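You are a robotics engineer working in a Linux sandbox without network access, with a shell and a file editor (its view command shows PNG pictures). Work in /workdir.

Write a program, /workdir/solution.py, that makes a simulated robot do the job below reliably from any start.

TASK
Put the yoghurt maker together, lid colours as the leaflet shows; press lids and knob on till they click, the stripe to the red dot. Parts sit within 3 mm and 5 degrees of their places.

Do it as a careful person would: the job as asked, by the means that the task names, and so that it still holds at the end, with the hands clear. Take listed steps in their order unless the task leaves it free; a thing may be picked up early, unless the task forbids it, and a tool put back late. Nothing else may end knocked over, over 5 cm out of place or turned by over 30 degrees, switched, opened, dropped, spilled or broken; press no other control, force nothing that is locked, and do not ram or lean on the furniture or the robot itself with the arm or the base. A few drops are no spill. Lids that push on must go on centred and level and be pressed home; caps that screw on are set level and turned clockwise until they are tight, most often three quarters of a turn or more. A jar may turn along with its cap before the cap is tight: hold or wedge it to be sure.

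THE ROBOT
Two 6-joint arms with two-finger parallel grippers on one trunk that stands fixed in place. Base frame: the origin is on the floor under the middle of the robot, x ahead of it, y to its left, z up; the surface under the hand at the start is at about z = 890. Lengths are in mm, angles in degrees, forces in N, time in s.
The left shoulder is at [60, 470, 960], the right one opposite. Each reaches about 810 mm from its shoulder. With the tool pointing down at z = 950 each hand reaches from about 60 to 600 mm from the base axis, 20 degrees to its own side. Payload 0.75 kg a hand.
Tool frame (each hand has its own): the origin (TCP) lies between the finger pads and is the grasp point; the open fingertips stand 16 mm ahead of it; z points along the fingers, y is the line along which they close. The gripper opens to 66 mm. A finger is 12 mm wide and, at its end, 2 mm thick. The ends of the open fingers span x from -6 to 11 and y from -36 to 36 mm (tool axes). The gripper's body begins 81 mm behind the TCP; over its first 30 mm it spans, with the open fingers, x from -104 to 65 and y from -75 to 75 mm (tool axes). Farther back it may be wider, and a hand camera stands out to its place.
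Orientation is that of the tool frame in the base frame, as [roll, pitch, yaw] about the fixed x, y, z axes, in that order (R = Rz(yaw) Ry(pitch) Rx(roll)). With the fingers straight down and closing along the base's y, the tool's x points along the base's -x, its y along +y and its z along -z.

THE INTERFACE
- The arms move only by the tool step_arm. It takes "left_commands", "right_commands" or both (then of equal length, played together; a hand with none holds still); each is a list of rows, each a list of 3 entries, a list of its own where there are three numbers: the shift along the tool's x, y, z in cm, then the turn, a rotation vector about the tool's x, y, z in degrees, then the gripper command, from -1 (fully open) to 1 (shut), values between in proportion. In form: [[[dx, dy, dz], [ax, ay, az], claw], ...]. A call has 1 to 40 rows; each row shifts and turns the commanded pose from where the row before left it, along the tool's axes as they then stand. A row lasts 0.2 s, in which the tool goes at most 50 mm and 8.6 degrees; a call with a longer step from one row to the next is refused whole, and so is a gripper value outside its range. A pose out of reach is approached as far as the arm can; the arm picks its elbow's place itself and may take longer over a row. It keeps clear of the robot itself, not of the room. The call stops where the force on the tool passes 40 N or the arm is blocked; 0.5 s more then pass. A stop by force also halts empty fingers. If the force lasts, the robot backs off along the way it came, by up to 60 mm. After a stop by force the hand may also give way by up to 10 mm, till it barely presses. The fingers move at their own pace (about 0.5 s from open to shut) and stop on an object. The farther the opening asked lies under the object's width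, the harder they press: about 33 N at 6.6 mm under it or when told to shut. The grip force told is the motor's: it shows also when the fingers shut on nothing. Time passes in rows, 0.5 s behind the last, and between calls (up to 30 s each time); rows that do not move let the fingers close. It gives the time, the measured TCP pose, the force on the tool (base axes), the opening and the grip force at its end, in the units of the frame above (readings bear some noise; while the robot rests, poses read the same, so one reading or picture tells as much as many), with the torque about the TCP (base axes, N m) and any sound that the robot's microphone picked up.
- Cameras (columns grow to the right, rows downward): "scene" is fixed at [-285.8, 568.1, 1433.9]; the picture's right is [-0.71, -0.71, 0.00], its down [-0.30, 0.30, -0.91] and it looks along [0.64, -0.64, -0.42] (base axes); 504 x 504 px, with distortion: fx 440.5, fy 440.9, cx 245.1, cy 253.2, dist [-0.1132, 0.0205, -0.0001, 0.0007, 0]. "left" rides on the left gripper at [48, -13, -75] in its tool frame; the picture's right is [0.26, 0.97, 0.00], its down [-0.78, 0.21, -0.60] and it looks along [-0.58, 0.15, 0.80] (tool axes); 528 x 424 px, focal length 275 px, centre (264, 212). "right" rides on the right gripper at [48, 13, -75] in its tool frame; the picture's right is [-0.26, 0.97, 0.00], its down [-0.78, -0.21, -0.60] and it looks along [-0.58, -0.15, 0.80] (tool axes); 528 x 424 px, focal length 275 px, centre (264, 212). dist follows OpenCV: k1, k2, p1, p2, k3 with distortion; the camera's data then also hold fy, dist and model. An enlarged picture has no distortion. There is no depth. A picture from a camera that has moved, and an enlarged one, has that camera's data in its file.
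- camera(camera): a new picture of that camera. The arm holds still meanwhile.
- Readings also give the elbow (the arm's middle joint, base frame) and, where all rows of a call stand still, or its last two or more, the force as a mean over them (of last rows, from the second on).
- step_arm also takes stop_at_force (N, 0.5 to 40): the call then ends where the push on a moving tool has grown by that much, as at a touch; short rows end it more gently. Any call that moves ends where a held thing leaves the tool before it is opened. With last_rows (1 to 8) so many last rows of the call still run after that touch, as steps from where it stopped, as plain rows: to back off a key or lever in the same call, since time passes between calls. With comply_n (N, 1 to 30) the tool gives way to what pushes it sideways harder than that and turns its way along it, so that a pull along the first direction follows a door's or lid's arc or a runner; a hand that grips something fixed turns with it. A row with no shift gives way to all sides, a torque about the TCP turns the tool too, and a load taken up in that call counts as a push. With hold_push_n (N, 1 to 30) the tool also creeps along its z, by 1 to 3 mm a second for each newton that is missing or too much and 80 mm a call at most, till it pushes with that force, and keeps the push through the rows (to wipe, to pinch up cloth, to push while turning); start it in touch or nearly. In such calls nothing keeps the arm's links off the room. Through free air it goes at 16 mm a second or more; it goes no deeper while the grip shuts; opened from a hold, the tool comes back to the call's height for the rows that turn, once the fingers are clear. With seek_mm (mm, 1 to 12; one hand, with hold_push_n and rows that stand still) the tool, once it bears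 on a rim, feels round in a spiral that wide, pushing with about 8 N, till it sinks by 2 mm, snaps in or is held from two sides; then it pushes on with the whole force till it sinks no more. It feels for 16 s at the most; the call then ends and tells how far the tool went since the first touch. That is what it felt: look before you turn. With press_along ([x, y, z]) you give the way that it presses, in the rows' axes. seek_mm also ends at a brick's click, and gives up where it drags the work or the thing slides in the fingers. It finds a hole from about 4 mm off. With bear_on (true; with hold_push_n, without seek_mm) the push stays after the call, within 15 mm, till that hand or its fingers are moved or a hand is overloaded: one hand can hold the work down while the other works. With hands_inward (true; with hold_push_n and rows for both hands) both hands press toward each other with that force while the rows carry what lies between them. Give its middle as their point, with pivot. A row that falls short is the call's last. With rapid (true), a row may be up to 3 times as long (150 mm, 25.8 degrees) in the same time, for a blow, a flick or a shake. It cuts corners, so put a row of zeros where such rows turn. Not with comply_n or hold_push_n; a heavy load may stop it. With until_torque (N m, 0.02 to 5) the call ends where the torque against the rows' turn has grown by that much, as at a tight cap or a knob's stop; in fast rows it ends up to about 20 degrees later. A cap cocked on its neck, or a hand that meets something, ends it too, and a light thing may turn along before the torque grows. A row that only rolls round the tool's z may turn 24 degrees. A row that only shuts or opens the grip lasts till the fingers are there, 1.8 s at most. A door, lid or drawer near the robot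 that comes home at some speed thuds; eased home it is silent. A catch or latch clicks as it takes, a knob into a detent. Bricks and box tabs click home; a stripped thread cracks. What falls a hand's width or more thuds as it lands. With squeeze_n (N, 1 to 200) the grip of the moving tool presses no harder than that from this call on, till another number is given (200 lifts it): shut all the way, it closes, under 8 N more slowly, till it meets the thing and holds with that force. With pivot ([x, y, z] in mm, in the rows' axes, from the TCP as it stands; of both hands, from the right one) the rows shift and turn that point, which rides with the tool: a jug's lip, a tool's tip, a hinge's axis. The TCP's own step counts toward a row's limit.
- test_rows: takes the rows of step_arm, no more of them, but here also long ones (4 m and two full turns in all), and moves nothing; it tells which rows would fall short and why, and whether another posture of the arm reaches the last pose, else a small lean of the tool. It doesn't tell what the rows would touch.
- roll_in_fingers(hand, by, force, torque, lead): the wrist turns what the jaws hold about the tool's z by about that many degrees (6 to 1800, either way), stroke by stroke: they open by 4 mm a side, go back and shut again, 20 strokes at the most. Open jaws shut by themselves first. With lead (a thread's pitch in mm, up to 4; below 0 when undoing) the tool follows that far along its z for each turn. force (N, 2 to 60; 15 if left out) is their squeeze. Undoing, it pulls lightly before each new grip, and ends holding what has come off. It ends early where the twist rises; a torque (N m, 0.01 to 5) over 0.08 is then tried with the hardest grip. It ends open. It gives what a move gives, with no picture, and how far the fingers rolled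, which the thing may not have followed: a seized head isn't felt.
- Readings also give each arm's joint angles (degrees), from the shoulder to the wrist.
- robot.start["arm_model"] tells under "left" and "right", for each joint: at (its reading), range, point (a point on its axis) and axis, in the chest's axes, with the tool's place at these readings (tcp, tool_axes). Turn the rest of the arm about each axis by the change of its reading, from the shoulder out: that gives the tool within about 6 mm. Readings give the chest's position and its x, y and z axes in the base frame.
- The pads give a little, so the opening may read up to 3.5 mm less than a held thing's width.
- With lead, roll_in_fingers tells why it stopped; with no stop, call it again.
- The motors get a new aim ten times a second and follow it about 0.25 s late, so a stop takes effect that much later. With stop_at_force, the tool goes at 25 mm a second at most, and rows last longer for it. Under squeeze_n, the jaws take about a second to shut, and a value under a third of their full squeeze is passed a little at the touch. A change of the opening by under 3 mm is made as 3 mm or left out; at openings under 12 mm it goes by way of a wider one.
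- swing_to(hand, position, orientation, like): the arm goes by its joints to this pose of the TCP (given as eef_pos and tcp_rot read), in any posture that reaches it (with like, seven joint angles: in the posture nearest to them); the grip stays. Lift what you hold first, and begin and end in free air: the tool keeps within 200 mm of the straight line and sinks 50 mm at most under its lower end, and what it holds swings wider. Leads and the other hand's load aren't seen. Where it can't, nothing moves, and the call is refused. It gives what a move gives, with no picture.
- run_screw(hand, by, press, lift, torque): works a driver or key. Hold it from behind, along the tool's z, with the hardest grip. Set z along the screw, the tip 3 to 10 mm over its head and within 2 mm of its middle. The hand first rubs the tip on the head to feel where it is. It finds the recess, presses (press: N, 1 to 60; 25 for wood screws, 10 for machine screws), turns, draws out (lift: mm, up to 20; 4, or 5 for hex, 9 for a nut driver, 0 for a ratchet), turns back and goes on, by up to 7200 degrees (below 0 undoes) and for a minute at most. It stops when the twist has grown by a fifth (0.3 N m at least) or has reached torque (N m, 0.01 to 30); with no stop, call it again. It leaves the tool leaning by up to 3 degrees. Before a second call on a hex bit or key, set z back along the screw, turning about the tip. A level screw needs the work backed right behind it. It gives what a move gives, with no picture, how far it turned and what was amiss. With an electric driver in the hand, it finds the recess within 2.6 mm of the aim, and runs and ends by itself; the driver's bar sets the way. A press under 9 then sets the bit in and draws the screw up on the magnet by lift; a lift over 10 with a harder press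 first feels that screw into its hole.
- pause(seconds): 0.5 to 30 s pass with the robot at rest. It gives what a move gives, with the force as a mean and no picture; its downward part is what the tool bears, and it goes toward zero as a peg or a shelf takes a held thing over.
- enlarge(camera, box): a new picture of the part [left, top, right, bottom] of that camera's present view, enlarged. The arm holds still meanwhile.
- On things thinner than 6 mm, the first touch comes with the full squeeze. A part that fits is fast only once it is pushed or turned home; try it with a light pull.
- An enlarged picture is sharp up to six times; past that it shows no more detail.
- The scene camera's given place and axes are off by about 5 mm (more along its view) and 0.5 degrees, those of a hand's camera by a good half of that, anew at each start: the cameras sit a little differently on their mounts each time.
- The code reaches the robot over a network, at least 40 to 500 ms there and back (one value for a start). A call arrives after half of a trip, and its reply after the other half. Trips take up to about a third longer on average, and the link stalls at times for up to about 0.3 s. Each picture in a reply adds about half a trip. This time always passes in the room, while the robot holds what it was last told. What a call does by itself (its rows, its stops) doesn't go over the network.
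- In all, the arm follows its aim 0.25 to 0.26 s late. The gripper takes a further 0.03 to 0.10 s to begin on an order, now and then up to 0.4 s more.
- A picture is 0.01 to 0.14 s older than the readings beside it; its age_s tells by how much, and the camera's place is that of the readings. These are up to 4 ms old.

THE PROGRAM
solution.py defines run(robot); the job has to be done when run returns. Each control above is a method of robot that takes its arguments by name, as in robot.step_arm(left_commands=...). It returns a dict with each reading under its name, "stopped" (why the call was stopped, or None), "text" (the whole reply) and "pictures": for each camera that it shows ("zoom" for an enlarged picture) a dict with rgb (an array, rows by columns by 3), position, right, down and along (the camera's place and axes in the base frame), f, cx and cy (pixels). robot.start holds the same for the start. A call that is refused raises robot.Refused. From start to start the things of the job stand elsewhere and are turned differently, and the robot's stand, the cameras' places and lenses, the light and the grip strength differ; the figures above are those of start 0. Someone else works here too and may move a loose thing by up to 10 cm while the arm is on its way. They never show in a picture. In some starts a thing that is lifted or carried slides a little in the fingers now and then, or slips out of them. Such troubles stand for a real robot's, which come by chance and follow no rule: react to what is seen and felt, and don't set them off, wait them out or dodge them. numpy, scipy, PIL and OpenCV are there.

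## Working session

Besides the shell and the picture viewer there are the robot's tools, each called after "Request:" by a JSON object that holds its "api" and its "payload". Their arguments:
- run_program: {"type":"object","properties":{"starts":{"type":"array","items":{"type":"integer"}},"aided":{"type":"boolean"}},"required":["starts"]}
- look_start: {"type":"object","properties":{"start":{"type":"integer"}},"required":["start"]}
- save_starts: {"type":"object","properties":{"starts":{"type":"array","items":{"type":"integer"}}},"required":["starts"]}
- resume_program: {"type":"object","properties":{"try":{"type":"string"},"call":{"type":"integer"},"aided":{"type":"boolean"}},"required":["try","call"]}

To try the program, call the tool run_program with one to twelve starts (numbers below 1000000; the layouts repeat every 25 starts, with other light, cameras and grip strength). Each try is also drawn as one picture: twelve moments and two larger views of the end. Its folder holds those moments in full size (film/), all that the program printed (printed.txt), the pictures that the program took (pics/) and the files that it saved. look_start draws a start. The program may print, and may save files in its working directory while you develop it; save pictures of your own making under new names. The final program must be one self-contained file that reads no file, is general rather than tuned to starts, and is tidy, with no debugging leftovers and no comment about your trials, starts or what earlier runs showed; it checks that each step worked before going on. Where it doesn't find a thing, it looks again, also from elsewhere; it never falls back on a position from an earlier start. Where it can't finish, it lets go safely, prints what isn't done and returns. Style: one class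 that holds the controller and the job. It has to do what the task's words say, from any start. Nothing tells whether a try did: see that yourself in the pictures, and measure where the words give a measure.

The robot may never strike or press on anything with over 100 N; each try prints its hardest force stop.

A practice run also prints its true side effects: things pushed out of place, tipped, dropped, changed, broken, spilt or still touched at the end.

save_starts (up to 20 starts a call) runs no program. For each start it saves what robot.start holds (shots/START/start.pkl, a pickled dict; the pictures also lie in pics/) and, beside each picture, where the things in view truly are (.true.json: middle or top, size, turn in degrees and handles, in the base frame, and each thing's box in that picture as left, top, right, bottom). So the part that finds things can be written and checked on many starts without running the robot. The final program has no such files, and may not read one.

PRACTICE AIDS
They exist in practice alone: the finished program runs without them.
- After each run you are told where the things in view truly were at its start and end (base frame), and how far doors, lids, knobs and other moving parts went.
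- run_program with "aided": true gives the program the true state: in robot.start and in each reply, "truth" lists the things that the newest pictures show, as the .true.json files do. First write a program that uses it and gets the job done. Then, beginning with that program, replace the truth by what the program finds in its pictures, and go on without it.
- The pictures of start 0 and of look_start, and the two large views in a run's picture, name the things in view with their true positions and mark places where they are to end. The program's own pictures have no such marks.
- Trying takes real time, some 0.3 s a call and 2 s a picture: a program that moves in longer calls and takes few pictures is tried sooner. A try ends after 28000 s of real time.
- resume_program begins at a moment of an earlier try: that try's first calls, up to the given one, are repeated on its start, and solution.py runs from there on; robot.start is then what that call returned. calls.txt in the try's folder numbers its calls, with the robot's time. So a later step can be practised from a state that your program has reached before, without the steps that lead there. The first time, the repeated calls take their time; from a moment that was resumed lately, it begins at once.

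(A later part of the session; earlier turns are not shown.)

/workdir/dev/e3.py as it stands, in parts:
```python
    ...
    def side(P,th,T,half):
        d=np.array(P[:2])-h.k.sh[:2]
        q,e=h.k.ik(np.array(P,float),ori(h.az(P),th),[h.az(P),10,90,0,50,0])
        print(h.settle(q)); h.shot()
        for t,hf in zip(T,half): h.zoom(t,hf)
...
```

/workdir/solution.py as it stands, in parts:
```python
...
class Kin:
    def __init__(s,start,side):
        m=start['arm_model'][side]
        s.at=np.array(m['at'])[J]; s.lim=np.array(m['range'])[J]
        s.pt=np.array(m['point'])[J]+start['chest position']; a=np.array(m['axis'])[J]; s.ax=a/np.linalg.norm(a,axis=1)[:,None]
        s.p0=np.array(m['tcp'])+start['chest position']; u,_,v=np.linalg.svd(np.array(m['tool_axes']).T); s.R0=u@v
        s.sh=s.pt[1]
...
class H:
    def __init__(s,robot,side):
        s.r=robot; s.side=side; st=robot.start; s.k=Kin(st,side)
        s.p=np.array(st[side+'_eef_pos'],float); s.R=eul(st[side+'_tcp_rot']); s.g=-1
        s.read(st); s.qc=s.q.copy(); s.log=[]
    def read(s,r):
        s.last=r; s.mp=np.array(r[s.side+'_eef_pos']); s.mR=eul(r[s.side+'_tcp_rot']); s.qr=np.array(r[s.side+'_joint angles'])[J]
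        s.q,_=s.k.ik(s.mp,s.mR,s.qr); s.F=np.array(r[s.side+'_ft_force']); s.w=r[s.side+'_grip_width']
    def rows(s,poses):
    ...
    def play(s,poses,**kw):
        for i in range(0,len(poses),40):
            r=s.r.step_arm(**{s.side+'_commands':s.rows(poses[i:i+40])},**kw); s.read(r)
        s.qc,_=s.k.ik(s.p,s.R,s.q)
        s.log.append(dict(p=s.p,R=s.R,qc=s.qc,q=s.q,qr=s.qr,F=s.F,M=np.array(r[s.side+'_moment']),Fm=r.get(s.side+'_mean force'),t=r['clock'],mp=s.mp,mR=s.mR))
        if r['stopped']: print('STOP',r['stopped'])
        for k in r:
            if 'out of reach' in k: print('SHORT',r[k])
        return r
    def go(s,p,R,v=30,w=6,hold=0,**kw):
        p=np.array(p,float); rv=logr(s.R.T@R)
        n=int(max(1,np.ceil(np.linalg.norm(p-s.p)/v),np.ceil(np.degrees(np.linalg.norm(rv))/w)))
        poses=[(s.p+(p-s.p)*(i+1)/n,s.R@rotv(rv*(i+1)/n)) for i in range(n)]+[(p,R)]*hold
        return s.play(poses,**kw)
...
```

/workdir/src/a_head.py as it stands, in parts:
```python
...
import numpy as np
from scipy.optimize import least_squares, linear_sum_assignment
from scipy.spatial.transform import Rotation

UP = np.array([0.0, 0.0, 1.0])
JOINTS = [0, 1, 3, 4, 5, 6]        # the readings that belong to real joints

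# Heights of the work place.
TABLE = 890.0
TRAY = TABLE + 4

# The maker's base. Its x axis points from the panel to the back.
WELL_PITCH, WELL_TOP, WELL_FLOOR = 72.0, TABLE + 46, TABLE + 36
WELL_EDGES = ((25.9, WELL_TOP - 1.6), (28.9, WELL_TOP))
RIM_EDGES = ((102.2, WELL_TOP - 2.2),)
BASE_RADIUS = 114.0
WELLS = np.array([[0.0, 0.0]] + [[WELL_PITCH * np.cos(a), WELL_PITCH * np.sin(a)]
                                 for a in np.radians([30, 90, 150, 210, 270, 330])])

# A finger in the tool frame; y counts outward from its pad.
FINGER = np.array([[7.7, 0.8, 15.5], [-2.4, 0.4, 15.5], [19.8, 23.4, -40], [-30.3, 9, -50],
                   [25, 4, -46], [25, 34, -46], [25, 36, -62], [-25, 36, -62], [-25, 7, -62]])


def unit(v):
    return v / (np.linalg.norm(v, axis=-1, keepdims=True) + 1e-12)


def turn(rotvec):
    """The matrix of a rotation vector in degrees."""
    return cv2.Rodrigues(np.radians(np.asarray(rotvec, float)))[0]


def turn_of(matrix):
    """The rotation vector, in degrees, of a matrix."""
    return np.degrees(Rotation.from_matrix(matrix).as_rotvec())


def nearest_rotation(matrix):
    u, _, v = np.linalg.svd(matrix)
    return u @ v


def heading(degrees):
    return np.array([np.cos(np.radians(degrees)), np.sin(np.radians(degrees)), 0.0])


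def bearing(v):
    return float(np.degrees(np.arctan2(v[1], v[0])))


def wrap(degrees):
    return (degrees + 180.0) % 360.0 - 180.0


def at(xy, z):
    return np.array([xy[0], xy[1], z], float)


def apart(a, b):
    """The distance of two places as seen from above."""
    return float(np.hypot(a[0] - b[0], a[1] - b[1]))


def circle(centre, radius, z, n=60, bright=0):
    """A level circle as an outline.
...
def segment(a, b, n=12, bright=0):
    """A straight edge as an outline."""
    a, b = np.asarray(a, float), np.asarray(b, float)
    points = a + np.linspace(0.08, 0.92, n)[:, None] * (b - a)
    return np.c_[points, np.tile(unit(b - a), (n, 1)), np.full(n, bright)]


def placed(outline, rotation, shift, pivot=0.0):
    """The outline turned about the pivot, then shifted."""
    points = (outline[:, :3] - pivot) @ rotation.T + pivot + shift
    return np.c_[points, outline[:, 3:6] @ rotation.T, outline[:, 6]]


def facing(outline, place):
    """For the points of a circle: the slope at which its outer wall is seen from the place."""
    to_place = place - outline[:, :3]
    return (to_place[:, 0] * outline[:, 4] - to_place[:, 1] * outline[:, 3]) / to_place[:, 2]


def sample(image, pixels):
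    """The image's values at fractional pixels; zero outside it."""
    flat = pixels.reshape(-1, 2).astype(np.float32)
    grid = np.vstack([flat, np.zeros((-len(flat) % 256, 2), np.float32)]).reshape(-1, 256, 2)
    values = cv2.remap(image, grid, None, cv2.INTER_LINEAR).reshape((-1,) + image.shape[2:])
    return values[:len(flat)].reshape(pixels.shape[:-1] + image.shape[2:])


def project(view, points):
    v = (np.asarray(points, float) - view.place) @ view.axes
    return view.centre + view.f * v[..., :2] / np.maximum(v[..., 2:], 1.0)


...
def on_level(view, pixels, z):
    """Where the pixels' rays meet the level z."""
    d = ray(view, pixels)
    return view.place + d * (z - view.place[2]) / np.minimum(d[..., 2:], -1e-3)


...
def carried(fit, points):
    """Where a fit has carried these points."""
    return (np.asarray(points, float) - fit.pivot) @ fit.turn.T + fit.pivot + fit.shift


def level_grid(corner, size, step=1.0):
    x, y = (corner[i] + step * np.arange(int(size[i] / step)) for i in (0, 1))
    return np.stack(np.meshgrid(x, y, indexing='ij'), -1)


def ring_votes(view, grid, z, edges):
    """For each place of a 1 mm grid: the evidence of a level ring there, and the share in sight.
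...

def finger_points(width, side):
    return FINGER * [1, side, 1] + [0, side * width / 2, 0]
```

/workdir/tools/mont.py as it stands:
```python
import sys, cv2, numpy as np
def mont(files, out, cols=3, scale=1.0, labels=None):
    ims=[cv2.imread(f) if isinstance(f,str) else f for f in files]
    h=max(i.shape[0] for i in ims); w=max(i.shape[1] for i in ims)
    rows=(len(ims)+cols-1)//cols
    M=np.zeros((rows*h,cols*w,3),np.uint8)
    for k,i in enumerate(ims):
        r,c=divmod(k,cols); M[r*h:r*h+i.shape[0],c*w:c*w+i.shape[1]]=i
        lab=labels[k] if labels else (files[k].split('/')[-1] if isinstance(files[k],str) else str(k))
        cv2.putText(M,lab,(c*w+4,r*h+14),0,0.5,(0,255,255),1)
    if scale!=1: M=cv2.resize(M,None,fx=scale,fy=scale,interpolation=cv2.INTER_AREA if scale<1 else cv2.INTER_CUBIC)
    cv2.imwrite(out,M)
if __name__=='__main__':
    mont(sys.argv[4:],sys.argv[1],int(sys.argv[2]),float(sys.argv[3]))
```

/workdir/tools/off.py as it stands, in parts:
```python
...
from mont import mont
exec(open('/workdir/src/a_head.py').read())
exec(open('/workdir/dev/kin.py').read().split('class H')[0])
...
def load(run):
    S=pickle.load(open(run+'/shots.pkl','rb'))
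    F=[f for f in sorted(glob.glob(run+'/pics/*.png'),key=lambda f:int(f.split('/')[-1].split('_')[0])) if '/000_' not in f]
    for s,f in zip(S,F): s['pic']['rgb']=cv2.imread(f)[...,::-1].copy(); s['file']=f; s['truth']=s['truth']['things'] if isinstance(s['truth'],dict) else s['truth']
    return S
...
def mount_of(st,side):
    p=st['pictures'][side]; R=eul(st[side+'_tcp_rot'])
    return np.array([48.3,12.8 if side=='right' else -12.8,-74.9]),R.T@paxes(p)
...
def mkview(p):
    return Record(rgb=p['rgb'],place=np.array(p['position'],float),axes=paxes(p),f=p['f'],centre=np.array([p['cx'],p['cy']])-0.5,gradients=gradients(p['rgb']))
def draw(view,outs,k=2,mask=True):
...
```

View /workdir/view/b.png

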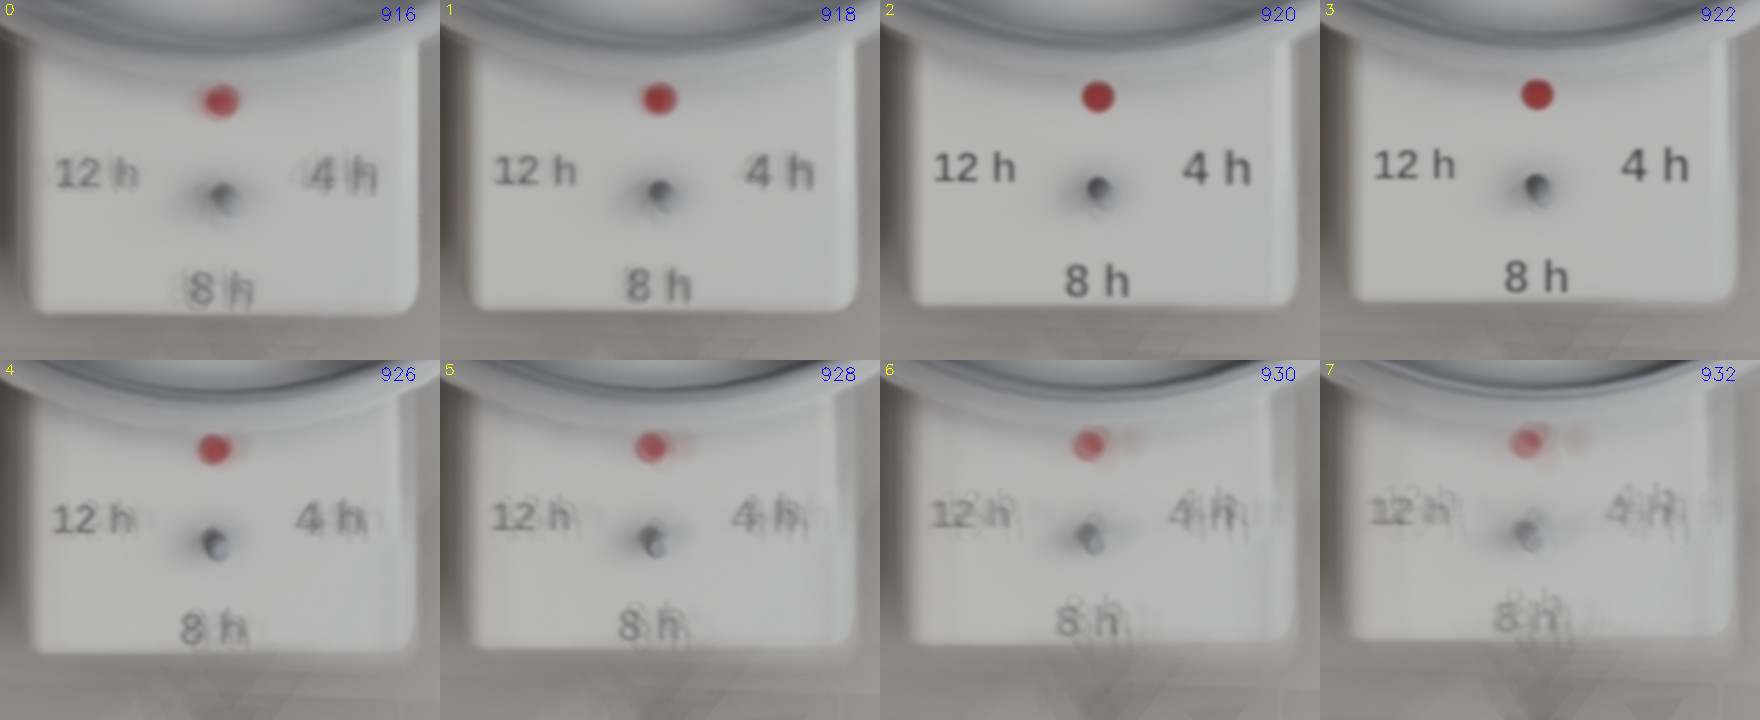

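View /workdir/view/a.png

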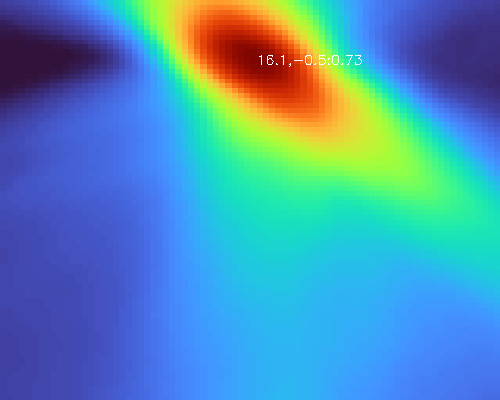

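```bash
cd /workdir; cp src/a_head.py tools/old_head.py; sed -i "s#/workdir/src/a_head.py#/workdir/tools/old_head.py#" tools/off.py
python3 - <<'E'
s=open('src/a_head.py').read()
i=s.index('UP = np.array'); j=s.index('def unit(v)')
s=s[:i]+'''UP = np.array([0.0, 0.0, 1.0])
TABLE = 890.0
TRAY = TABLE + 4
CLEAR = TABLE + 124                 # nothing on the table stands this high

# The arms.
JOINTS = [0, 1, 3, 4, 5, 6]         # the readings that belong to real joints
SHOULDER = np.eye(6)[1]
STIFFNESS = np.array([2.5, 4.3, 5.5, 5.0, 5.0, 5.0])      # N m for a degree
PAD = np.array([2.6, 0.0, 12.0])    # where the fingers hold a thing, in the tool frame
TIP = np.array([-2.4, 0.0, 15.5])   # the edge of the shut fingers that presses
OPEN = 66.0
# The corners of a finger; y counts outward from its pad.
FINGER = np.array([[7.7, 0.8, 15.5], [-2.4, 0.4, 15.5], [19.8, 23.4, -40], [-30.3, 9, -50],
                   [25, 4, -46], [25, 34, -46], [25, 36, -62], [-25, 36, -62], [-25, 7, -62]])

# The maker's base. Its x axis points from the panel to the back.
BASE_RADIUS = 114.0
WELL_TOP, WELL_FLOOR, PANEL, COVER_SEAT = TABLE + 46, TABLE + 36, TABLE + 31, TABLE + 40
WELLS = np.array([[0.0, 0.0]] + [[72 * np.cos(a), 72 * np.sin(a)] for a in np.radians(range(30, 360, 60))])
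DOT, SHAFT = np.array([-119.1, 0.0]), np.array([-142.0, 0.0])

# The kinds of parts. An edge is a circle: its radius, its depth under the part's top and its
# bright side. hold is how far under the top the pads go, width what the gripper then reads.
WELL = Record(edges=((26.0, 1.6, 1), (28.8, 0.0, -1)), radius=28.8, hold=4.5, width=55.5, opening=OPEN)
JAR = Record(edges=((20.6, 0.0, 1), (23.2, 1.0, -1)), radius=25, height=68, hold=17, width=48.8, opening=62)
LID = Record(edges=((25.9, 0.5, 0),), radius=26, height=13, hold=5.5, width=50.1, opening=OPEN)
KNOB = Record(edges=((17.2, 14.0, 1),), radius=17, height=24.5, hold=9, width=9.5, opening=26)
COVER = Record(edges=((16.1, 0.5, -1),), radius=17, height=109, hold=11, width=31, opening=56)
JAR_TOP = WELL_FLOOR + JAR.height
LID_TOP = JAR_TOP + 4

# The lids that are not black: hue and least saturation.
COLOURS = {'red': (0, 0.4), 'orange': (25, 0.3), 'yellow': (52, 0.2), 'green': (135, 0.15),
           'blue': (218, 0.36), 'purple': (272, 0.3)}


'''+s[j:]
i=s.index('def finger_points')
s=s[:i].rstrip()+'\n'
open('src/a_head.py','w').write(s)
E
cat > src/b_find.py <<'E'


def peaks(field, least, spacing):
    """The places of a field's local maxima, highest first."""
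    field = field.astype(np.float32)
    highest = cv2.dilate(field, np.ones((2 * spacing + 1,) * 2))
    return sorted(map(tuple, np.argwhere((field == highest) & (field > least))), key=lambda i: -field[i])


def top_votes(views, grid, z, kind):
    """For each place of the grid: the evidence in all views of a part whose top lies at z."""
    edges = [(radius, bright) for radius, _, bright in kind.edges]
    z -= kind.edges[0][1]
    total, weight = 0.0, 0.25
    for view in views:
        votes, seen = ring_votes(view, grid, z, edges)
        if edges[0][1]:
            votes = votes + 0.5 * ring_votes(view, grid, z, [(radius, 0) for radius, _ in edges])[0]
        steep = np.clip(1.4 - np.linalg.norm(grid - view.place[:2], axis=2) / (view.place[2] - z), 0, 1)
        total = total + steep * cv2.GaussianBlur(cv2.dilate(votes, np.ones((3, 3))), (0, 0), 1.2)
        weight = weight + steep * seen
    return total / weight


def masked(view, hulls, margin):
    """A mask of the picture without its border and without the hulls of these sets of points."""
    hidden = np.zeros(view.rgb.shape[:2], np.uint8)
    for points in hulls:
        cv2.fillConvexPoly(hidden, cv2.convexHull(project(view, points).astype(np.int32)), 1)
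    hidden = cv2.dilate(hidden, np.ones((2 * margin + 1,) * 2))
    hidden[:2] = hidden[-2:] = hidden[:, :2] = hidden[:, -2:] = 1
    return (1 - hidden).astype(np.float32)


def finger_corners(width):
    return [FINGER * [1, side, 1] + [0, side * width / 2, 0] for side in (-1, 1)]


def finger_outline(width):
    return np.vstack([segment(*edge) for a, b, a2, b2, *_ in finger_corners(width)
                      for edge in ((a, b, 14), (a, a + 0.45 * (a2 - a), 20), (b, b + 0.6 * (b2 - b), 20))])


def rectangle(x0, x1, half_width, z):
    """A level rectangle that is bright inside, as an outline."""
    corners = [(x0, -half_width, z), (x1, -half_width, z), (x1, half_width, z), (x0, half_width, z)]
    return np.vstack([segment(a, b, int(apart(a, b)), -1) for a, b in zip(corners, corners[1:] + corners[:1])])


def part_outline(kind, top, axes=np.eye(3)):
    """The edges of a part; the knob's stripe runs along the first axis."""
    pieces = [circle((0, 0), radius, -depth, 48, bright) for radius, depth, bright in kind.edges]
    if kind is KNOB:
        pieces += [rectangle(2, 15, 1.6, 0), rectangle(-15.3, 15.7, 5.3, -0.5)]
    return placed(np.vstack(pieces), axes, top)


def on_base(base, xy, z):
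    """A place that is given in the base's own axes."""
    return at(base.centre[:2] + turn([0, 0, base.yaw])[:2, :2] @ xy, z)


def unhidden(outline, place, tops):
    """The part of an outline that the jars with these tops leave in sight from the place."""
    points = outline[:, :3]
    for top in tops:
        reach = (place - points)[:, :2] * ((top[2] - points[:, 2:]) / (place[2] - points[:, 2:]))
        along = np.clip(((top[:2] - points[:, :2]) * reach).sum(1) / ((reach ** 2).sum(1) + 1e-9), 0, 1)
        outline = outline[np.linalg.norm(points[:, :2] + along[:, None] * reach - top[:2], axis=1) > 28]
        points = outline[:, :3]
    return outline


def base_outline(base, contents, place):
    """The base's own edges as seen from the place; contents names the top part in each well."""
    wells = np.array([on_base(base, xy, WELL_TOP) for xy in WELLS])
    pieces = [circle(base.centre, 102.3, WELL_TOP - 2.5, 120, 1), circle(on_base(base, DOT, 0), 4, PANEL, 20, 1)]
    foot = circle(base.centre, 102.3, WELL_FLOOR + 0.6, 120, -1)
    between = np.linalg.norm(foot[:, None, :2] - wells[:, :2], axis=2).min(1) > 38
    pieces.append(foot[between & (facing(foot, place) < -0.15)])
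    for well in wells[[kind is WELL for kind in contents]]:
        pieces.append(part_outline(WELL, well))
        for radius, _, bright in WELL.edges:
            foot = circle(well, radius, WELL_FLOOR + 0.6, 40, -bright)
            pieces.append(foot[facing(foot, place) * bright < -0.15])
    jars = [at(well, LID_TOP) for well, kind in zip(wells, contents) if kind is not WELL]
    return unhidden(np.vstack(pieces), place, jars)


def top_in_base(kind):
    return WELL_TOP if kind is WELL else JAR_TOP if kind is JAR else LID_TOP


def search_base(view, contents, yaw):
    """The likeliest place of the base in a picture, turned by up to 30 degrees from the yaw."""
    half, border = 190, 80
    middle = on_level(view, view.centre, WELL_TOP)
    grid = level_grid(middle[:2] - half - border, (2 * (half + border),) * 2)
    votes = {}
    for kind in contents:
        if id(kind) not in votes:
            field, _ = ring_votes(view, grid, top_in_base(kind), [(radius, 0) for radius, _, _ in kind.edges])
            votes[id(kind)] = cv2.GaussianBlur(cv2.dilate(field, np.ones((3, 3))), (0, 0), 1.0)
    best, found = -np.inf, None
    for angle, scale in itertools.product(yaw + np.arange(-30, 30, 2), (0.95, 1.0, 1.05)):
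        corners = border + np.round(scale * WELLS @ turn([0, 0, angle])[:2, :2].T).astype(int)
        total = sum(votes[id(kind)][x:x + 2 * half, y:y + 2 * half] for kind, (x, y) in zip(contents, corners))
        x, y = np.unravel_index(total.argmax(), total.shape)
        if total[x, y] > best:
            best, found = total[x, y], Record(centre=at(grid[border + x, border + y], WELL_TOP), yaw=float(angle))
    return found


def redness_of_dot(view, base):
    """How much redder than its surroundings the place of the base's dot is."""
    def redness(radius):
        pixels = project(view, circle(on_base(base, DOT, 0), radius, PANEL, 12)[:, :3])
        rgb = sample(view.rgb, pixels).astype(float)
        return np.log((rgb[:, 0] + 12) / (rgb[:, 1] + 12)) * sample(view.clear, pixels)
    return np.median(redness(1.5)) - np.percentile(redness(8), 80)


def stripe_bearing(view, top):
    """Which way the white stripe points on a knob with this top."""
    grid = level_grid((-20, -20), (40, 40), 0.5)
    light = sample(view.rgb, project(view, top + np.dstack([grid, np.zeros(grid.shape[:2])]))).mean(-1)
    ridge = cv2.GaussianBlur(light, (0, 0), 1.6) - cv2.GaussianBlur(light, (0, 0), 5.5)
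    ridge[np.linalg.norm(grid, axis=2) > 12] = 0
    return bearing((np.maximum(ridge - 0.6 * ridge.max(), 0)[..., None] * grid).sum((0, 1)))


def hue_and_saturation(rgb):
    hsv = cv2.cvtColor(rgb.astype(np.float32).reshape(-1, 1, 3), cv2.COLOR_RGB2HSV)
    return hsv[..., 0].reshape(rgb.shape[:-1]), hsv[..., 1].reshape(rgb.shape[:-1])


def nearest_colour(hue):
    """The index in COLOURS of the colour that each hue is nearest to."""
    return np.abs(wrap(hue[..., None] - np.array([h for h, _ in COLOURS.values()]))).argmin(-1)


def lid_colour(views, top):
    points = np.vstack([circle(top, radius, top[2], 12)[:, :3] for radius in (6, 12, 18)])
    samples = []
    for view in views:
        pixels = project(view, points)
        if apart(view.place, top) < 1.2 * (view.place[2] - top[2]):
            samples.extend(sample(view.rgb, pixels)[sample(view.clear, pixels) > 0.9] + 1.0)
    if not samples:
        return None
    hue, saturation = hue_and_saturation(np.median(samples / np.sum(samples, 1, keepdims=True), 0)[None])
    name = list(COLOURS)[nearest_colour(hue)[0]]
    return name if saturation[0] > COLOURS[name][1] else 'black'


def read_plan(rgb):
    """The lids' colours in the order of WELLS, from the leaflet's drawing from above, or None."""
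    smooth = cv2.GaussianBlur(rgb.astype(np.float32), (0, 0), 1.2)
    ink = smooth / (cv2.blur(cv2.dilate(smooth, np.ones((81, 81))), (25, 25)) + 1)
    hue, saturation = hue_and_saturation(ink)
    vivid = ((saturation > 0.3) & (np.ptp(ink, axis=-1) > 0.17)).astype(np.uint8)
    nearest, spots = nearest_colour(hue), []
    for colour in range(len(COLOURS)):
        _, _, stats, centres = cv2.connectedComponentsWithStats(vivid * (nearest == colour), connectivity=4)
        area, box = stats[:, 4], stats[:, 2] * stats[:, 3]
        spots.append(centres[(area >= 25) & (area < 2000) & (area > 0.55 * box)])
    if not all(len(s) for s in spots):
        return None
    corners = np.c_[WELLS[1:], np.ones(6)]
    largest, plan = 0, None
    for first in spots[0]:
        ring = np.array([s[np.linalg.norm(s - first, axis=1).argmin()] for s in spots])
        anticlockwise = np.argsort(np.arctan2(*(ring - ring.mean(0)).T))
        readings = []
        for colours in (np.roll(anticlockwise, step) for step in range(6)):
            mapping = np.linalg.lstsq(corners, ring[colours], rcond=None)[0]
            size = np.sqrt(abs(np.linalg.det(mapping[:2])))
            centre, knob = sample(ink.max(-1), np.array([[0, 0, 1], [*SHAFT, 1]]) @ mapping)
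            if np.abs(corners @ mapping - ring[colours]).max() < 8 * size and centre < 0.6:
                readings.append((knob, size, colours))
        # Of the six ways to turn the drawing, one has the dark knob where the others have paper.
        readings.sort(key=lambda reading: reading[0])
        if len(readings) == 6 and readings[0][0] < 0.6 < 0.85 * readings[1][0] and readings[0][1] > largest:
            _, largest, colours = readings[0]
            plan = ('black',) + tuple(list(COLOURS)[c] for c in colours)
    return plan


def kinematics(model, joints):
    """The tool's place and axes at these joint angles, and its Jacobian (per radian)."""
    rotation, shift, axes, points = np.eye(3), np.zeros(3), [], []
    for axis, point, change in zip(model.axes, model.points, joints - model.joints):
        axes.append(rotation @ axis)
        points.append(rotation @ point + shift)
        step = turn(axis * change)
        shift = shift + rotation @ (point - step @ point)
        rotation = rotation @ step
    place, axes = rotation @ model.place + shift, np.array(axes)
    return place, rotation @ model.tool, np.vstack([np.cross(axes, place - np.array(points)).T, axes.T])


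def joints_for(model, place, axes, joints):
    """The joint angles, near these, that come nearest to a pose, and by how far they miss it."""
    joints, weights = np.array(joints, float), np.array([1, 1, 1, 200, 200, 200.0])
    for _ in range(60):
        reached, turned, jacobian = kinematics(model, joints)
        miss = np.r_[place - reached, np.radians(turn_of(axes @ turned.T))] * weights
        jacobian = jacobian * weights[:, None]
        step = np.degrees(np.linalg.solve(jacobian.T @ jacobian + 4 * np.eye(6), jacobian.T @ miss))
        joints += step * min(1, 15 / (np.abs(step).max() + 1e-9))
        if np.abs(step).max() < 1e-4:
            break
    return joints, np.linalg.norm(miss)


def tilted(degrees):
    """The upward direction in the frame of a tool that leans outward with its camera on top."""
    return np.array([np.sin(np.radians(degrees)), 0, -np.cos(np.radians(degrees))])


def attitude(azimuth, up):
    """Tool axes in which up points upward and x, seen from above, points to the azimuth."""
    ahead = unit(np.array([1.0, 0, 0]) - up[0] * up)
    return turn([0, 0, azimuth]) @ np.array([ahead, np.cross(up, ahead), up])
E
cat > src/c_job.py <<'E'


class YoghurtMaker:
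    """The controller of both arms and the job. A step that goes wrong raises RuntimeError."""

    def __init__(self, robot):
        self.robot = robot
        self.right, self.left = self.new_arm('right', 1), self.new_arm('left', -1)
        self.contents = [WELL] * len(WELLS)     # the top part in each well
        self.plan = None                        # the colour of the lid for each well
        self.clicked = False

    def new_arm(self, name, side):
        start = self.robot.start
        given, chest = start['arm_model'][name], np.array(start['chest position'])
        model = Record(joints=np.array(given['at'])[JOINTS], limits=np.array(given['range'])[JOINTS],
                       points=np.array(given['point'])[JOINTS] + chest, axes=unit(np.array(given['axis'])[JOINTS]),
                       place=given['tcp'] + chest, tool=nearest_rotation(np.array(given['tool_axes']).T))
        arm = Record(name=name, side=side, model=model, shoulder=model.points[1], offsets=np.zeros(6),
                     extra_lag=np.zeros((2, 6)), opening=OPEN, held=None, base=None, sightings=[], lenses=[],
                     parts={}, surveys=0)
        self.read(arm, start)
        arm.aim = arm.joints.copy()
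        arm.command = place, axes = kinematics(model, arm.aim)[:2]
        picture = start['pictures'][name]
        arm.mount = arm.lens = (np.array([48.3, 12.8 * side, -74.9]), axes.T @ self.axes_of(picture))
        arm.bias = place + axes @ arm.mount[0] - picture['position']
        return arm

    # Readings and motion. arm.joints are the true angles, arm.aim the commanded readings.

    def read(self, arm, reply):
        axes = Rotation.from_euler('xyz', reply[arm.name + '_tcp_rot'], degrees=True).as_matrix()
        rough = np.array(reply[arm.name + '_joint angles'])[JOINTS]
        arm.joints = joints_for(arm.model, np.array(reply[arm.name + '_eef_pos']), axes, rough)[0] + arm.offsets
        arm.width = reply[arm.name + '_grip_width']

    def where(self, arm, point=PAD, joints=None):
        """The place of a point of the tool."""
        place, axes, _ = kinematics(arm.model, arm.joints if joints is None else joints)
        return place + axes @ point

    def tool_axes(self, arm):
        return kinematics(arm.model, arm.joints)[1]

    def play(self, arm, aims, **options):
        """Sends the arm through these aims, one for each row."""
        for first in range(0, len(aims), 40):
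            rows = []
            for arm.aim in aims[first:first + 40]:
                (place, axes), arm.command = arm.command, kinematics(arm.model, arm.aim)[:2]
                rows.append([(axes.T @ (arm.command[0] - place) / 10).tolist(),
                             turn_of(axes.T @ arm.command[1]).tolist(), 1 - 2 * arm.opening / OPEN])
            reply = self.robot.step_arm(**{arm.name + '_commands': rows}, **options)
            self.read(arm, reply)
            self.clicked |= any(line.startswith('heard') and ('snap' in line or 'click' in line)
                                for line in reply['text'].splitlines())
            if reply['stopped'] or any('out of reach' in key for key in reply):
                self.anchor(arm)
                raise RuntimeError(f"the {arm.name} arm stopped: {reply['stopped'] or 'out of reach'}")

    def anchor(self, arm):
        """After a stop the robot goes on from where the arm stands."""
        arm.aim = arm.joints - arm.offsets
        arm.command = kinematics(arm.model, arm.aim)[:2]

    def lag(self, arm, joints, way):
        """How far the aim must lead each joint to move it that way against friction and weight."""
        stretch = max(apart(self.where(arm, PAD, joints), arm.shoulder) - 380, 0) / 270
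        forward = np.array([0.17, 0.5, 0.55, 0.45, 0.25, 0.35]) + arm.extra_lag[1]
        backward = -np.array([0.17, 1.0 + 1.5 * stretch ** 1.5, 0.55, 0.45, 0.55, 0.35]) + arm.extra_lag[0]
        return np.where(way > 0, forward, backward)

    def give(self, arm, joints, force):
        """How far the aims must lead the joints for the tool to exert a force."""
        return kinematics(arm.model, joints)[2][:3].T @ force / 1000 / STIFFNESS

    def ramp(self, arm, start, end, speed):
        """Aims that lead smoothly from one to another, at up to so many mm a row."""
        poses = [kinematics(arm.model, start + share * (end - start)) for share in np.linspace(0, 1, 7)]
        count = max(max(np.linalg.norm(a[0] - b[0]) / speed, np.linalg.norm(turn_of(a[1].T @ b[1])) / 7.5)
                    for a, b in zip(poses, poses[1:]))
        shares = (1 - np.cos(np.linspace(0, np.pi, int(count * 6 * np.pi / 2) + 2)[1:])) / 2
        return [start + share * (end - start) for share in shares]

    def glide(self, arm, goal, speed=40, free=True, force=np.zeros(3)):
        """Moves the joints straight to the goal. In free air it learns how much they lag."""
        way = goal - arm.joints
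        moving = np.abs(way) > 0.02
        start, end = (np.where(moving, joints - arm.offsets + self.lag(arm, joints, way), arm.aim)
                      + self.give(arm, joints, force) for joints in (arm.joints, goal))
        self.play(arm, self.ramp(arm, arm.aim, start, 40) + self.ramp(arm, start, end, speed) + [end] * 2)
        if free:
            surprise = arm.aim + arm.offsets - arm.joints - self.lag(arm, arm.joints, way)
            share = np.where(np.abs(way) < 1.5, 0.8, 0.4) * moving
            arm.extra_lag[(way > 0).astype(int), range(6)] += share * np.clip(surprise, -1, 1)

    def relax(self, arm):
        """Takes the strain out of the joints."""
        middle = (self.lag(arm, arm.joints, np.ones(6)) + self.lag(arm, arm.joints, -np.ones(6))) / 2
        self.play(arm, self.ramp(arm, arm.aim, arm.joints - arm.offsets + middle, 15))

    def grip(self, arm, opening):
        arm.opening = opening
        self.play(arm, [arm.aim] * 4)

    def posture(self, arm, place, up, point=PAD, azimuth=None):
        """Joint angles that bring a point of the tool to a place, or None beyond easy reach."""
        radial = bearing(place - arm.shoulder)
        azimuth = radial + 12 * arm.side if azimuth is None else azimuth
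        axes = attitude(azimuth, up)
        seed = [arm.side * radial, 10, 90, 0, 60, wrap(arm.side * (180 + radial - azimuth))]
        joints, miss = joints_for(arm.model, place - axes @ point, axes, seed)
        inside = (joints - arm.offsets > arm.model.limits[:, 0] + 2) & (joints - arm.offsets < arm.model.limits[:, 1] - 2)
        return joints if miss < 0.5 and joints[2] > 28 and inside.all() else None

    def least_tilt(self, needs, most):
        """The least tilt of the tool at which all these arms reach their places, or None."""
        for tilt in range(34, most + 1, 2):
            if all(self.posture(arm, place + 4 * heading(bearing(place - arm.shoulder)), tilted(tilt)) is not None
                   for arm, place in needs):
                return tilt
        return None

    def swung(self, arm, joints, z, point=PAD):
        """The posture in which the shoulder alone has brought a point of the tool to the level z."""
        for _ in range(4):
            place = self.where(arm, point, joints)
            joints = joints + SHOULDER * np.degrees((place[2] - z) / apart(place, arm.shoulder))
        return joints

    def raised(self, arm, joints, z):
        """The posture straight above or below this one with the pads at the level z."""
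        place, axes, _ = kinematics(arm.model, joints)
        result, miss = joints_for(arm.model, place + UP * (z - (place + axes @ PAD)[2]), axes, joints)
        fits = miss < 0.5 and result[2] > 24 and abs(result[5] - arm.offsets[5]) < 173
        return result if fits else self.swung(arm, joints, z)

    def carry_level(self, arm):
        kind = arm.held and arm.held.kind
        return CLEAR + max(kind.height - kind.hold if kind else 0, 14)

    def rise(self, arm, z=None):
        z = self.carry_level(arm) if z is None else z
        if self.where(arm)[2] < z - 6:
            self.glide(arm, self.raised(arm, arm.joints, z), 30)

    def travel(self, arm, goal):
        """Goes to a posture, over everything on the table."""
        if goal is None:
            raise RuntimeError(f'the place is beyond the reach of the {arm.name} arm')
        level, place = self.carry_level(arm), self.where(arm, PAD, goal)
        if apart(place, self.where(arm)) > 20 or abs(goal[5] - arm.joints[5]) > 20:
            self.rise(arm)
            if place[2] < level - 6:
                self.glide(arm, self.raised(arm, goal, level))
        self.glide(arm, goal, 40 if place[2] > level - 6 else 25)

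    def hover(self, arm, place, up, height, point=PAD, azimuth=None, tolerance=0.6):
        """Stands so high over a place that the shoulder alone will bring the point down on it."""
        goal = self.posture(arm, place, up, point, azimuth)
        if goal is None or np.abs(self.swung(arm, arm.joints, place[2], point) - goal).max() > 3:
            self.travel(arm, None if goal is None else self.swung(arm, goal, place[2] + height, point))
        for _ in range(6):
            # The wrist sticks and slips, so the large joints make up for its small errors.
            steady = np.abs(goal - arm.joints)[3:] < 0.9
            joints = np.r_[goal[:3], np.where(steady, arm.joints[3:], goal[3:])]
            landing = self.where(arm, point, self.swung(arm, arm.joints, place[2], point))
            if steady.all() and apart(landing, place) < tolerance:
                break
            for _ in range(3):
                jacobian = kinematics(arm.model, joints)[2][:3, :3]
                joints[:3] += np.degrees(np.linalg.solve(jacobian, place - self.where(arm, point, joints)))
            joints = self.swung(arm, joints, place[2] + height, point)
            if abs(joints[1] - arm.joints[1]) < 0.25:
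                joints[1] = arm.joints[1]
            self.glide(arm, joints, 8)

    def lower(self, arm, z, point=PAD, tries=2):
        """Brings a point of the tool down to the level z; tells by how much it stays above it."""
        for _ in range(tries):
            self.glide(arm, self.swung(arm, arm.joints, z, point), 6, free=False)
            if self.where(arm, point)[2] < z + 1:
                break
        return self.where(arm, point)[2] - z

    def lift(self, arm, by):
        self.glide(arm, self.swung(arm, arm.joints, self.where(arm)[2] + by), 15, free=False)

    def press(self, arm, forces):
        """Presses straight down with each force in turn till something clicks."""
        rest = arm.aim
        for force in forces:
            aim = rest + self.give(arm, arm.joints, -force * UP)
            self.play(arm, self.ramp(arm, arm.aim, aim, 8) + [aim] * 2)
            if self.clicked:
                break
        self.play(arm, self.ramp(arm, arm.aim, rest, 20))

    def outpost(self, arm, azimuth, radius, z, tilt):
        """The posture at a bearing, counted toward the robot's middle, and a distance from the shoulder."""
        return self.posture(arm, at(arm.shoulder + radius * heading(arm.side * azimuth), z), tilted(tilt))

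    def park(self, arm):
        self.travel(arm, self.outpost(arm, 8, 330, CLEAR + 80, 30))

    # Seeing.

    @staticmethod
    def axes_of(picture):
        return nearest_rotation(np.array([picture['right'], picture['down'], picture['along']]).T)

    def look(self, arm):
        picture = self.robot.camera(camera=arm.name)['pictures'][arm.name]
        axes = self.axes_of(picture) @ arm.mount[1].T
        place = picture['position'] + arm.bias - axes @ arm.mount[0]
        readings = joints_for(arm.model, place, axes, arm.joints - arm.offsets)[0]
        arm.joints = readings + arm.offsets
        view = Record(rgb=picture['rgb'], f=picture['f'], centre=np.array([picture['cx'], picture['cy']]) - 0.5,
                      gradients=gradients(picture['rgb']), readings=readings)
        return self.posed(arm, view)

    def posed(self, arm, view):
        """Gives a view its camera's true pose and masks what the hand and its load hide."""
        place, axes, _ = kinematics(arm.model, view.readings + arm.offsets)
        view.place, view.axes = place + axes @ arm.lens[0], axes @ arm.lens[1]
        hulls = [corners @ axes.T + place for corners in finger_corners(arm.width)]
        view.clear = view.beside_fingers = masked(view, hulls, 4)
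        if arm.held:
            kind = arm.held.kind
            body = np.vstack([circle((0, 0), kind.radius, z, 16) for z in (0, -min(kind.height, 68))])
            body = placed(body, axes @ arm.held.axes, place + axes @ arm.held.top)
            view.clear = masked(view, hulls + [body[:, :3]], 4)
        return view

    def find_lens(self, arm, view):
        """Finds from the open fingers' outline where the camera truly sits on the hand."""
        place, axes = arm.mount
        own = Record(**{**vars(view), 'place': place, 'axes': axes, 'clear': masked(view, [], 0)})
        fit = fit_outline(own, finger_outline(arm.width), place, [3, 3, 3, 0.3, 0.3, 0.3], reach=10)
        if fit.score > 0.6:
            arm.lenses.append(np.r_[place - fit.turn.T @ fit.shift, turn_of(fit.turn.T)])
            lens = np.median(arm.lenses, 0)
            arm.lens = lens[:3], turn(lens[3:]) @ axes

    def fit_base(self, view, base, spread, reach):
        """Fits the base, with all that stands in it, to a view. Gives None where it isn't there."""
        pieces = [part_outline(kind, on_base(base, xy, top_in_base(kind)))
                  for kind, xy in zip(self.contents, WELLS) if kind is not WELL]
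        outline = np.vstack(pieces + [base_outline(base, self.contents, view.place)])
        fit = fit_outline(view, outline, base.centre, spread, reach)
        return fit if fit.score > 0.38 and fit.seen > 0.2 else None

    def see_base(self, arm, view):
        """Where the base stands in this view, or None. A base that has moved is noted anew."""
        loose = len(arm.sightings) < 2
        spread = [10, 10, 15, 5, 5, 5] if loose else [4, 4, 3, 0.7, 0.7, 2]
        base = arm.base
        fit = base and self.fit_base(view, base, spread, 6)
        if not fit:
            base = search_base(view, self.contents, arm.base.yaw if arm.base else 0.0)
            fit = self.fit_base(view, base, spread, 6)
            if not fit:
                return None
        axes = fit.turn @ turn([0, 0, base.yaw])
        seen = Record(centre=base.centre + fit.shift, yaw=bearing(axes[:, 0]), axes=axes)
        if base is not arm.base or apart(seen.centre, base.centre) > 4 and not loose:
            arm.base = Record(centre=at(seen.centre, WELL_TOP), yaw=seen.yaw)
        return seen

    def calibrate(self, arm):
        """Finds the joints' offsets that make all sightings of the base agree and lie level."""
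        stands = list({id(s.base): s.base for s in arm.sightings}.values())

        def misses(x):
            first = arm.sightings[0].readings
            drift = self.where(arm, PAD, first + x[:6]) - self.where(arm, PAD, first)
            rows = [x[:6] / 2.5, drift / 8]
            for s in arm.sightings:
                stand = x[6:].reshape(-1, 3)[[b is s.base for b in stands].index(True)]
                place, axes, _ = kinematics(arm.model, s.readings + x[:6])
                centre = place + axes @ (arm.lens[0] + arm.lens[1] @ s.centre)
                rows += [(centre - at(stand, WELL_TOP)) / 0.5,
                         turn_of(axes @ arm.lens[1] @ s.axes @ turn([0, 0, -stand[2]])) / 0.25]
            return np.concatenate(rows)

        guess = np.concatenate([arm.offsets] + [[*b.centre[:2], b.yaw] for b in stands])
        x = least_squares(misses, guess, loss='soft_l1', f_scale=2.0).x
        arm.joints, arm.offsets = arm.joints + x[:6] - arm.offsets, x[:6]
        for base, stand in zip(stands, x[6:].reshape(-1, 3)):
            base.centre, base.yaw = at(stand, WELL_TOP), stand[2]

    def sight_base(self, arm):
        """Looks for the base from where the arm stands; an empty one also serves to calibrate."""
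        view = self.look(arm)
        empty = self.contents[0] is WELL
        if empty and len(arm.lenses) < 5:
            self.find_lens(arm, view)
            self.posed(arm, view)
        seen = self.see_base(arm, view)
        if seen and empty:
            # The wells look alike every 60 degrees; the red dot tells where the panel is.
            redness = [redness_of_dot(view, Record(centre=seen.centre, yaw=seen.yaw + 60 * k)) for k in range(6)]
            sixths = 60 * np.argmax(redness) if max(redness) > 0.4 else 0
            if sixths:
                arm.base = Record(centre=arm.base.centre, yaw=wrap(seen.yaw + sixths))
            arm.sightings.append(Record(readings=view.readings, base=arm.base,
                                        centre=view.axes.T @ (seen.centre - view.place),
                                        axes=view.axes.T @ seen.axes @ turn([0, 0, sixths])))
            self.calibrate(arm)
        return seen is not None

    def find_base(self, arm):
        """Looks for the base from one place after another."""
        for azimuth, radius, tilt in ((42, 570, 46), (48, 480, 36), (34, 600, 56), (52, 580, 50), (30, 480, 40)):
            self.travel(arm, self.outpost(arm, azimuth, radius, CLEAR + 80, tilt))
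            if self.sight_base(arm):
                return
        raise RuntimeError('the base is not in sight')

    def study_base(self, arm, stations):
        """Looks at the base from nearby. A station is a bearing, a distance, a height and a tilt."""
        for aside, beyond, height, tilt in stations:
            offset = arm.base.centre - arm.shoulder
            azimuth, radius = arm.side * bearing(offset) + aside, np.hypot(*offset[:2]) + beyond
            postures = (self.outpost(arm, azimuth, radius - back, CLEAR + height, tilt) for back in range(0, 300, 15))
            self.travel(arm, next((p for p in postures if p is not None), None))
            if not self.sight_base(arm):
                self.find_base(arm)

    def read_leaflet(self):
        arm, readings = self.right, []
        for azimuth, radius, tilt in ((20, 520, 75), (29, 520, 75), (12, 520, 75), (24, 560, 80), (38, 540, 78),
                                      (16, 470, 72), (32, 470, 72), (5, 520, 78), (47, 540, 78)):
            self.travel(arm, self.outpost(arm, azimuth, radius, CLEAR + 110, tilt))
            plan = read_plan(self.robot.enlarge(camera=arm.name, box=[132, 0, 396, 212])['pictures']['zoom']['rgb'])
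            if plan in readings:
                readings = [plan]
                break
            readings += [plan] if plan else []
        if len(readings) != 1:
            raise RuntimeError('the leaflet could not be read')
        self.plan = readings[0]

    def survey(self, arm):
        """Notes the loose parts on the arm's side. Each survey looks from somewhat other places."""
        stations = ((32, 340, 35), (6, 330, 35), (4, 470, 38), (28, 480, 38), (22, 580, 46), (4, 630, 52))
        if arm is self.left:
            stations = ((42, 400, 35), (22, 330, 35), (14, 470, 40), (29, 510, 40))
        aside, beyond = ((0, 0), (-9, -40), (8, -20))[arm.surveys % 3]
        arm.surveys += 1
        views = []
        for azimuth, radius, tilt in stations:
            self.travel(arm, self.outpost(arm, azimuth + aside, radius + beyond, CLEAR + 80, tilt))
            views.append(self.look(arm))
        grid = level_grid((240, -680 if arm is self.right else -120), (660, 800))
        outside = np.linalg.norm(grid - arm.base.centre[:2], axis=2) > BASE_RADIUS + 15

        def candidates(kind, least):
            votes = top_votes(views, grid, TRAY + kind.height, kind) * outside
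            return [Record(kind=kind, top=at(grid[i], TRAY + kind.height), colour=None, vote=votes[i])
                    for i in peaks(votes, least, 22)]

        arm.parts = {}
        for lid in candidates(LID, 0.55):
            lid.colour = lid_colour(views, lid.top)
            arm.parts.setdefault(lid.colour, [lid])
        lids = [found[0].top for found in arm.parts.values()]
        wanted = (('jar', JAR, 0.25, sum(kind is WELL for kind in self.contents)), ('knob', KNOB, 0.5, 2))
        for name, kind, least, count in wanted if arm is self.right else (('cover', COVER, 0.5, 2),):
            free = [part for part in candidates(kind, least) if all(apart(part.top, lid) > 35 for lid in lids)]
            arm.parts[name] = free[:count]

    def measure(self, view, part, within):
        """Finds a part near its noted place and notes where it is. Tells whether it was found."""
        kind = part.kind
        border = within + 35
        grid = level_grid(part.top[:2] - border, (2 * border, 2 * border))
        votes = top_votes([view], grid, part.top[2], kind) * (np.linalg.norm(grid - part.top[:2], axis=2) < within)
        for i in peaks(votes, 0.15, 12)[:3]:
            top = at(grid[i], part.top[2])
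            axes = turn([0, 0, stripe_bearing(view, top) if kind is KNOB else 0])
            fit = fit_outline(view, part_outline(kind, top, axes), top, [3, 3, 4, 1, 1, 8 if kind is KNOB else 0], 4)
            top = top + fit.shift
            if fit.score > (0.3 if kind is JAR else 0.45) and fit.seen > 0.5 and (
                    kind is not LID or lid_colour([view], top) == part.colour):
                part.top, part.axes = top, fit.turn @ axes
                return True
        return False

    def measure_load(self, arm, view):
        """Notes where the held part now sits in the fingers."""
        held = arm.held
        place, axes, _ = kinematics(arm.model, arm.joints)
        top = place + axes @ held.top
        outline = part_outline(held.kind, top, axes @ held.axes)
        fit = fit_outline(view, outline, top, [4, 4, 4, 0, 0, 0], 10, view.beside_fingers)
        if fit.score < 0.25:
            raise RuntimeError('the part is not seen in the fingers')
        held.top = held.top + axes.T @ fit.shift

    # Picking and placing.

    def noted(self, arm, name):
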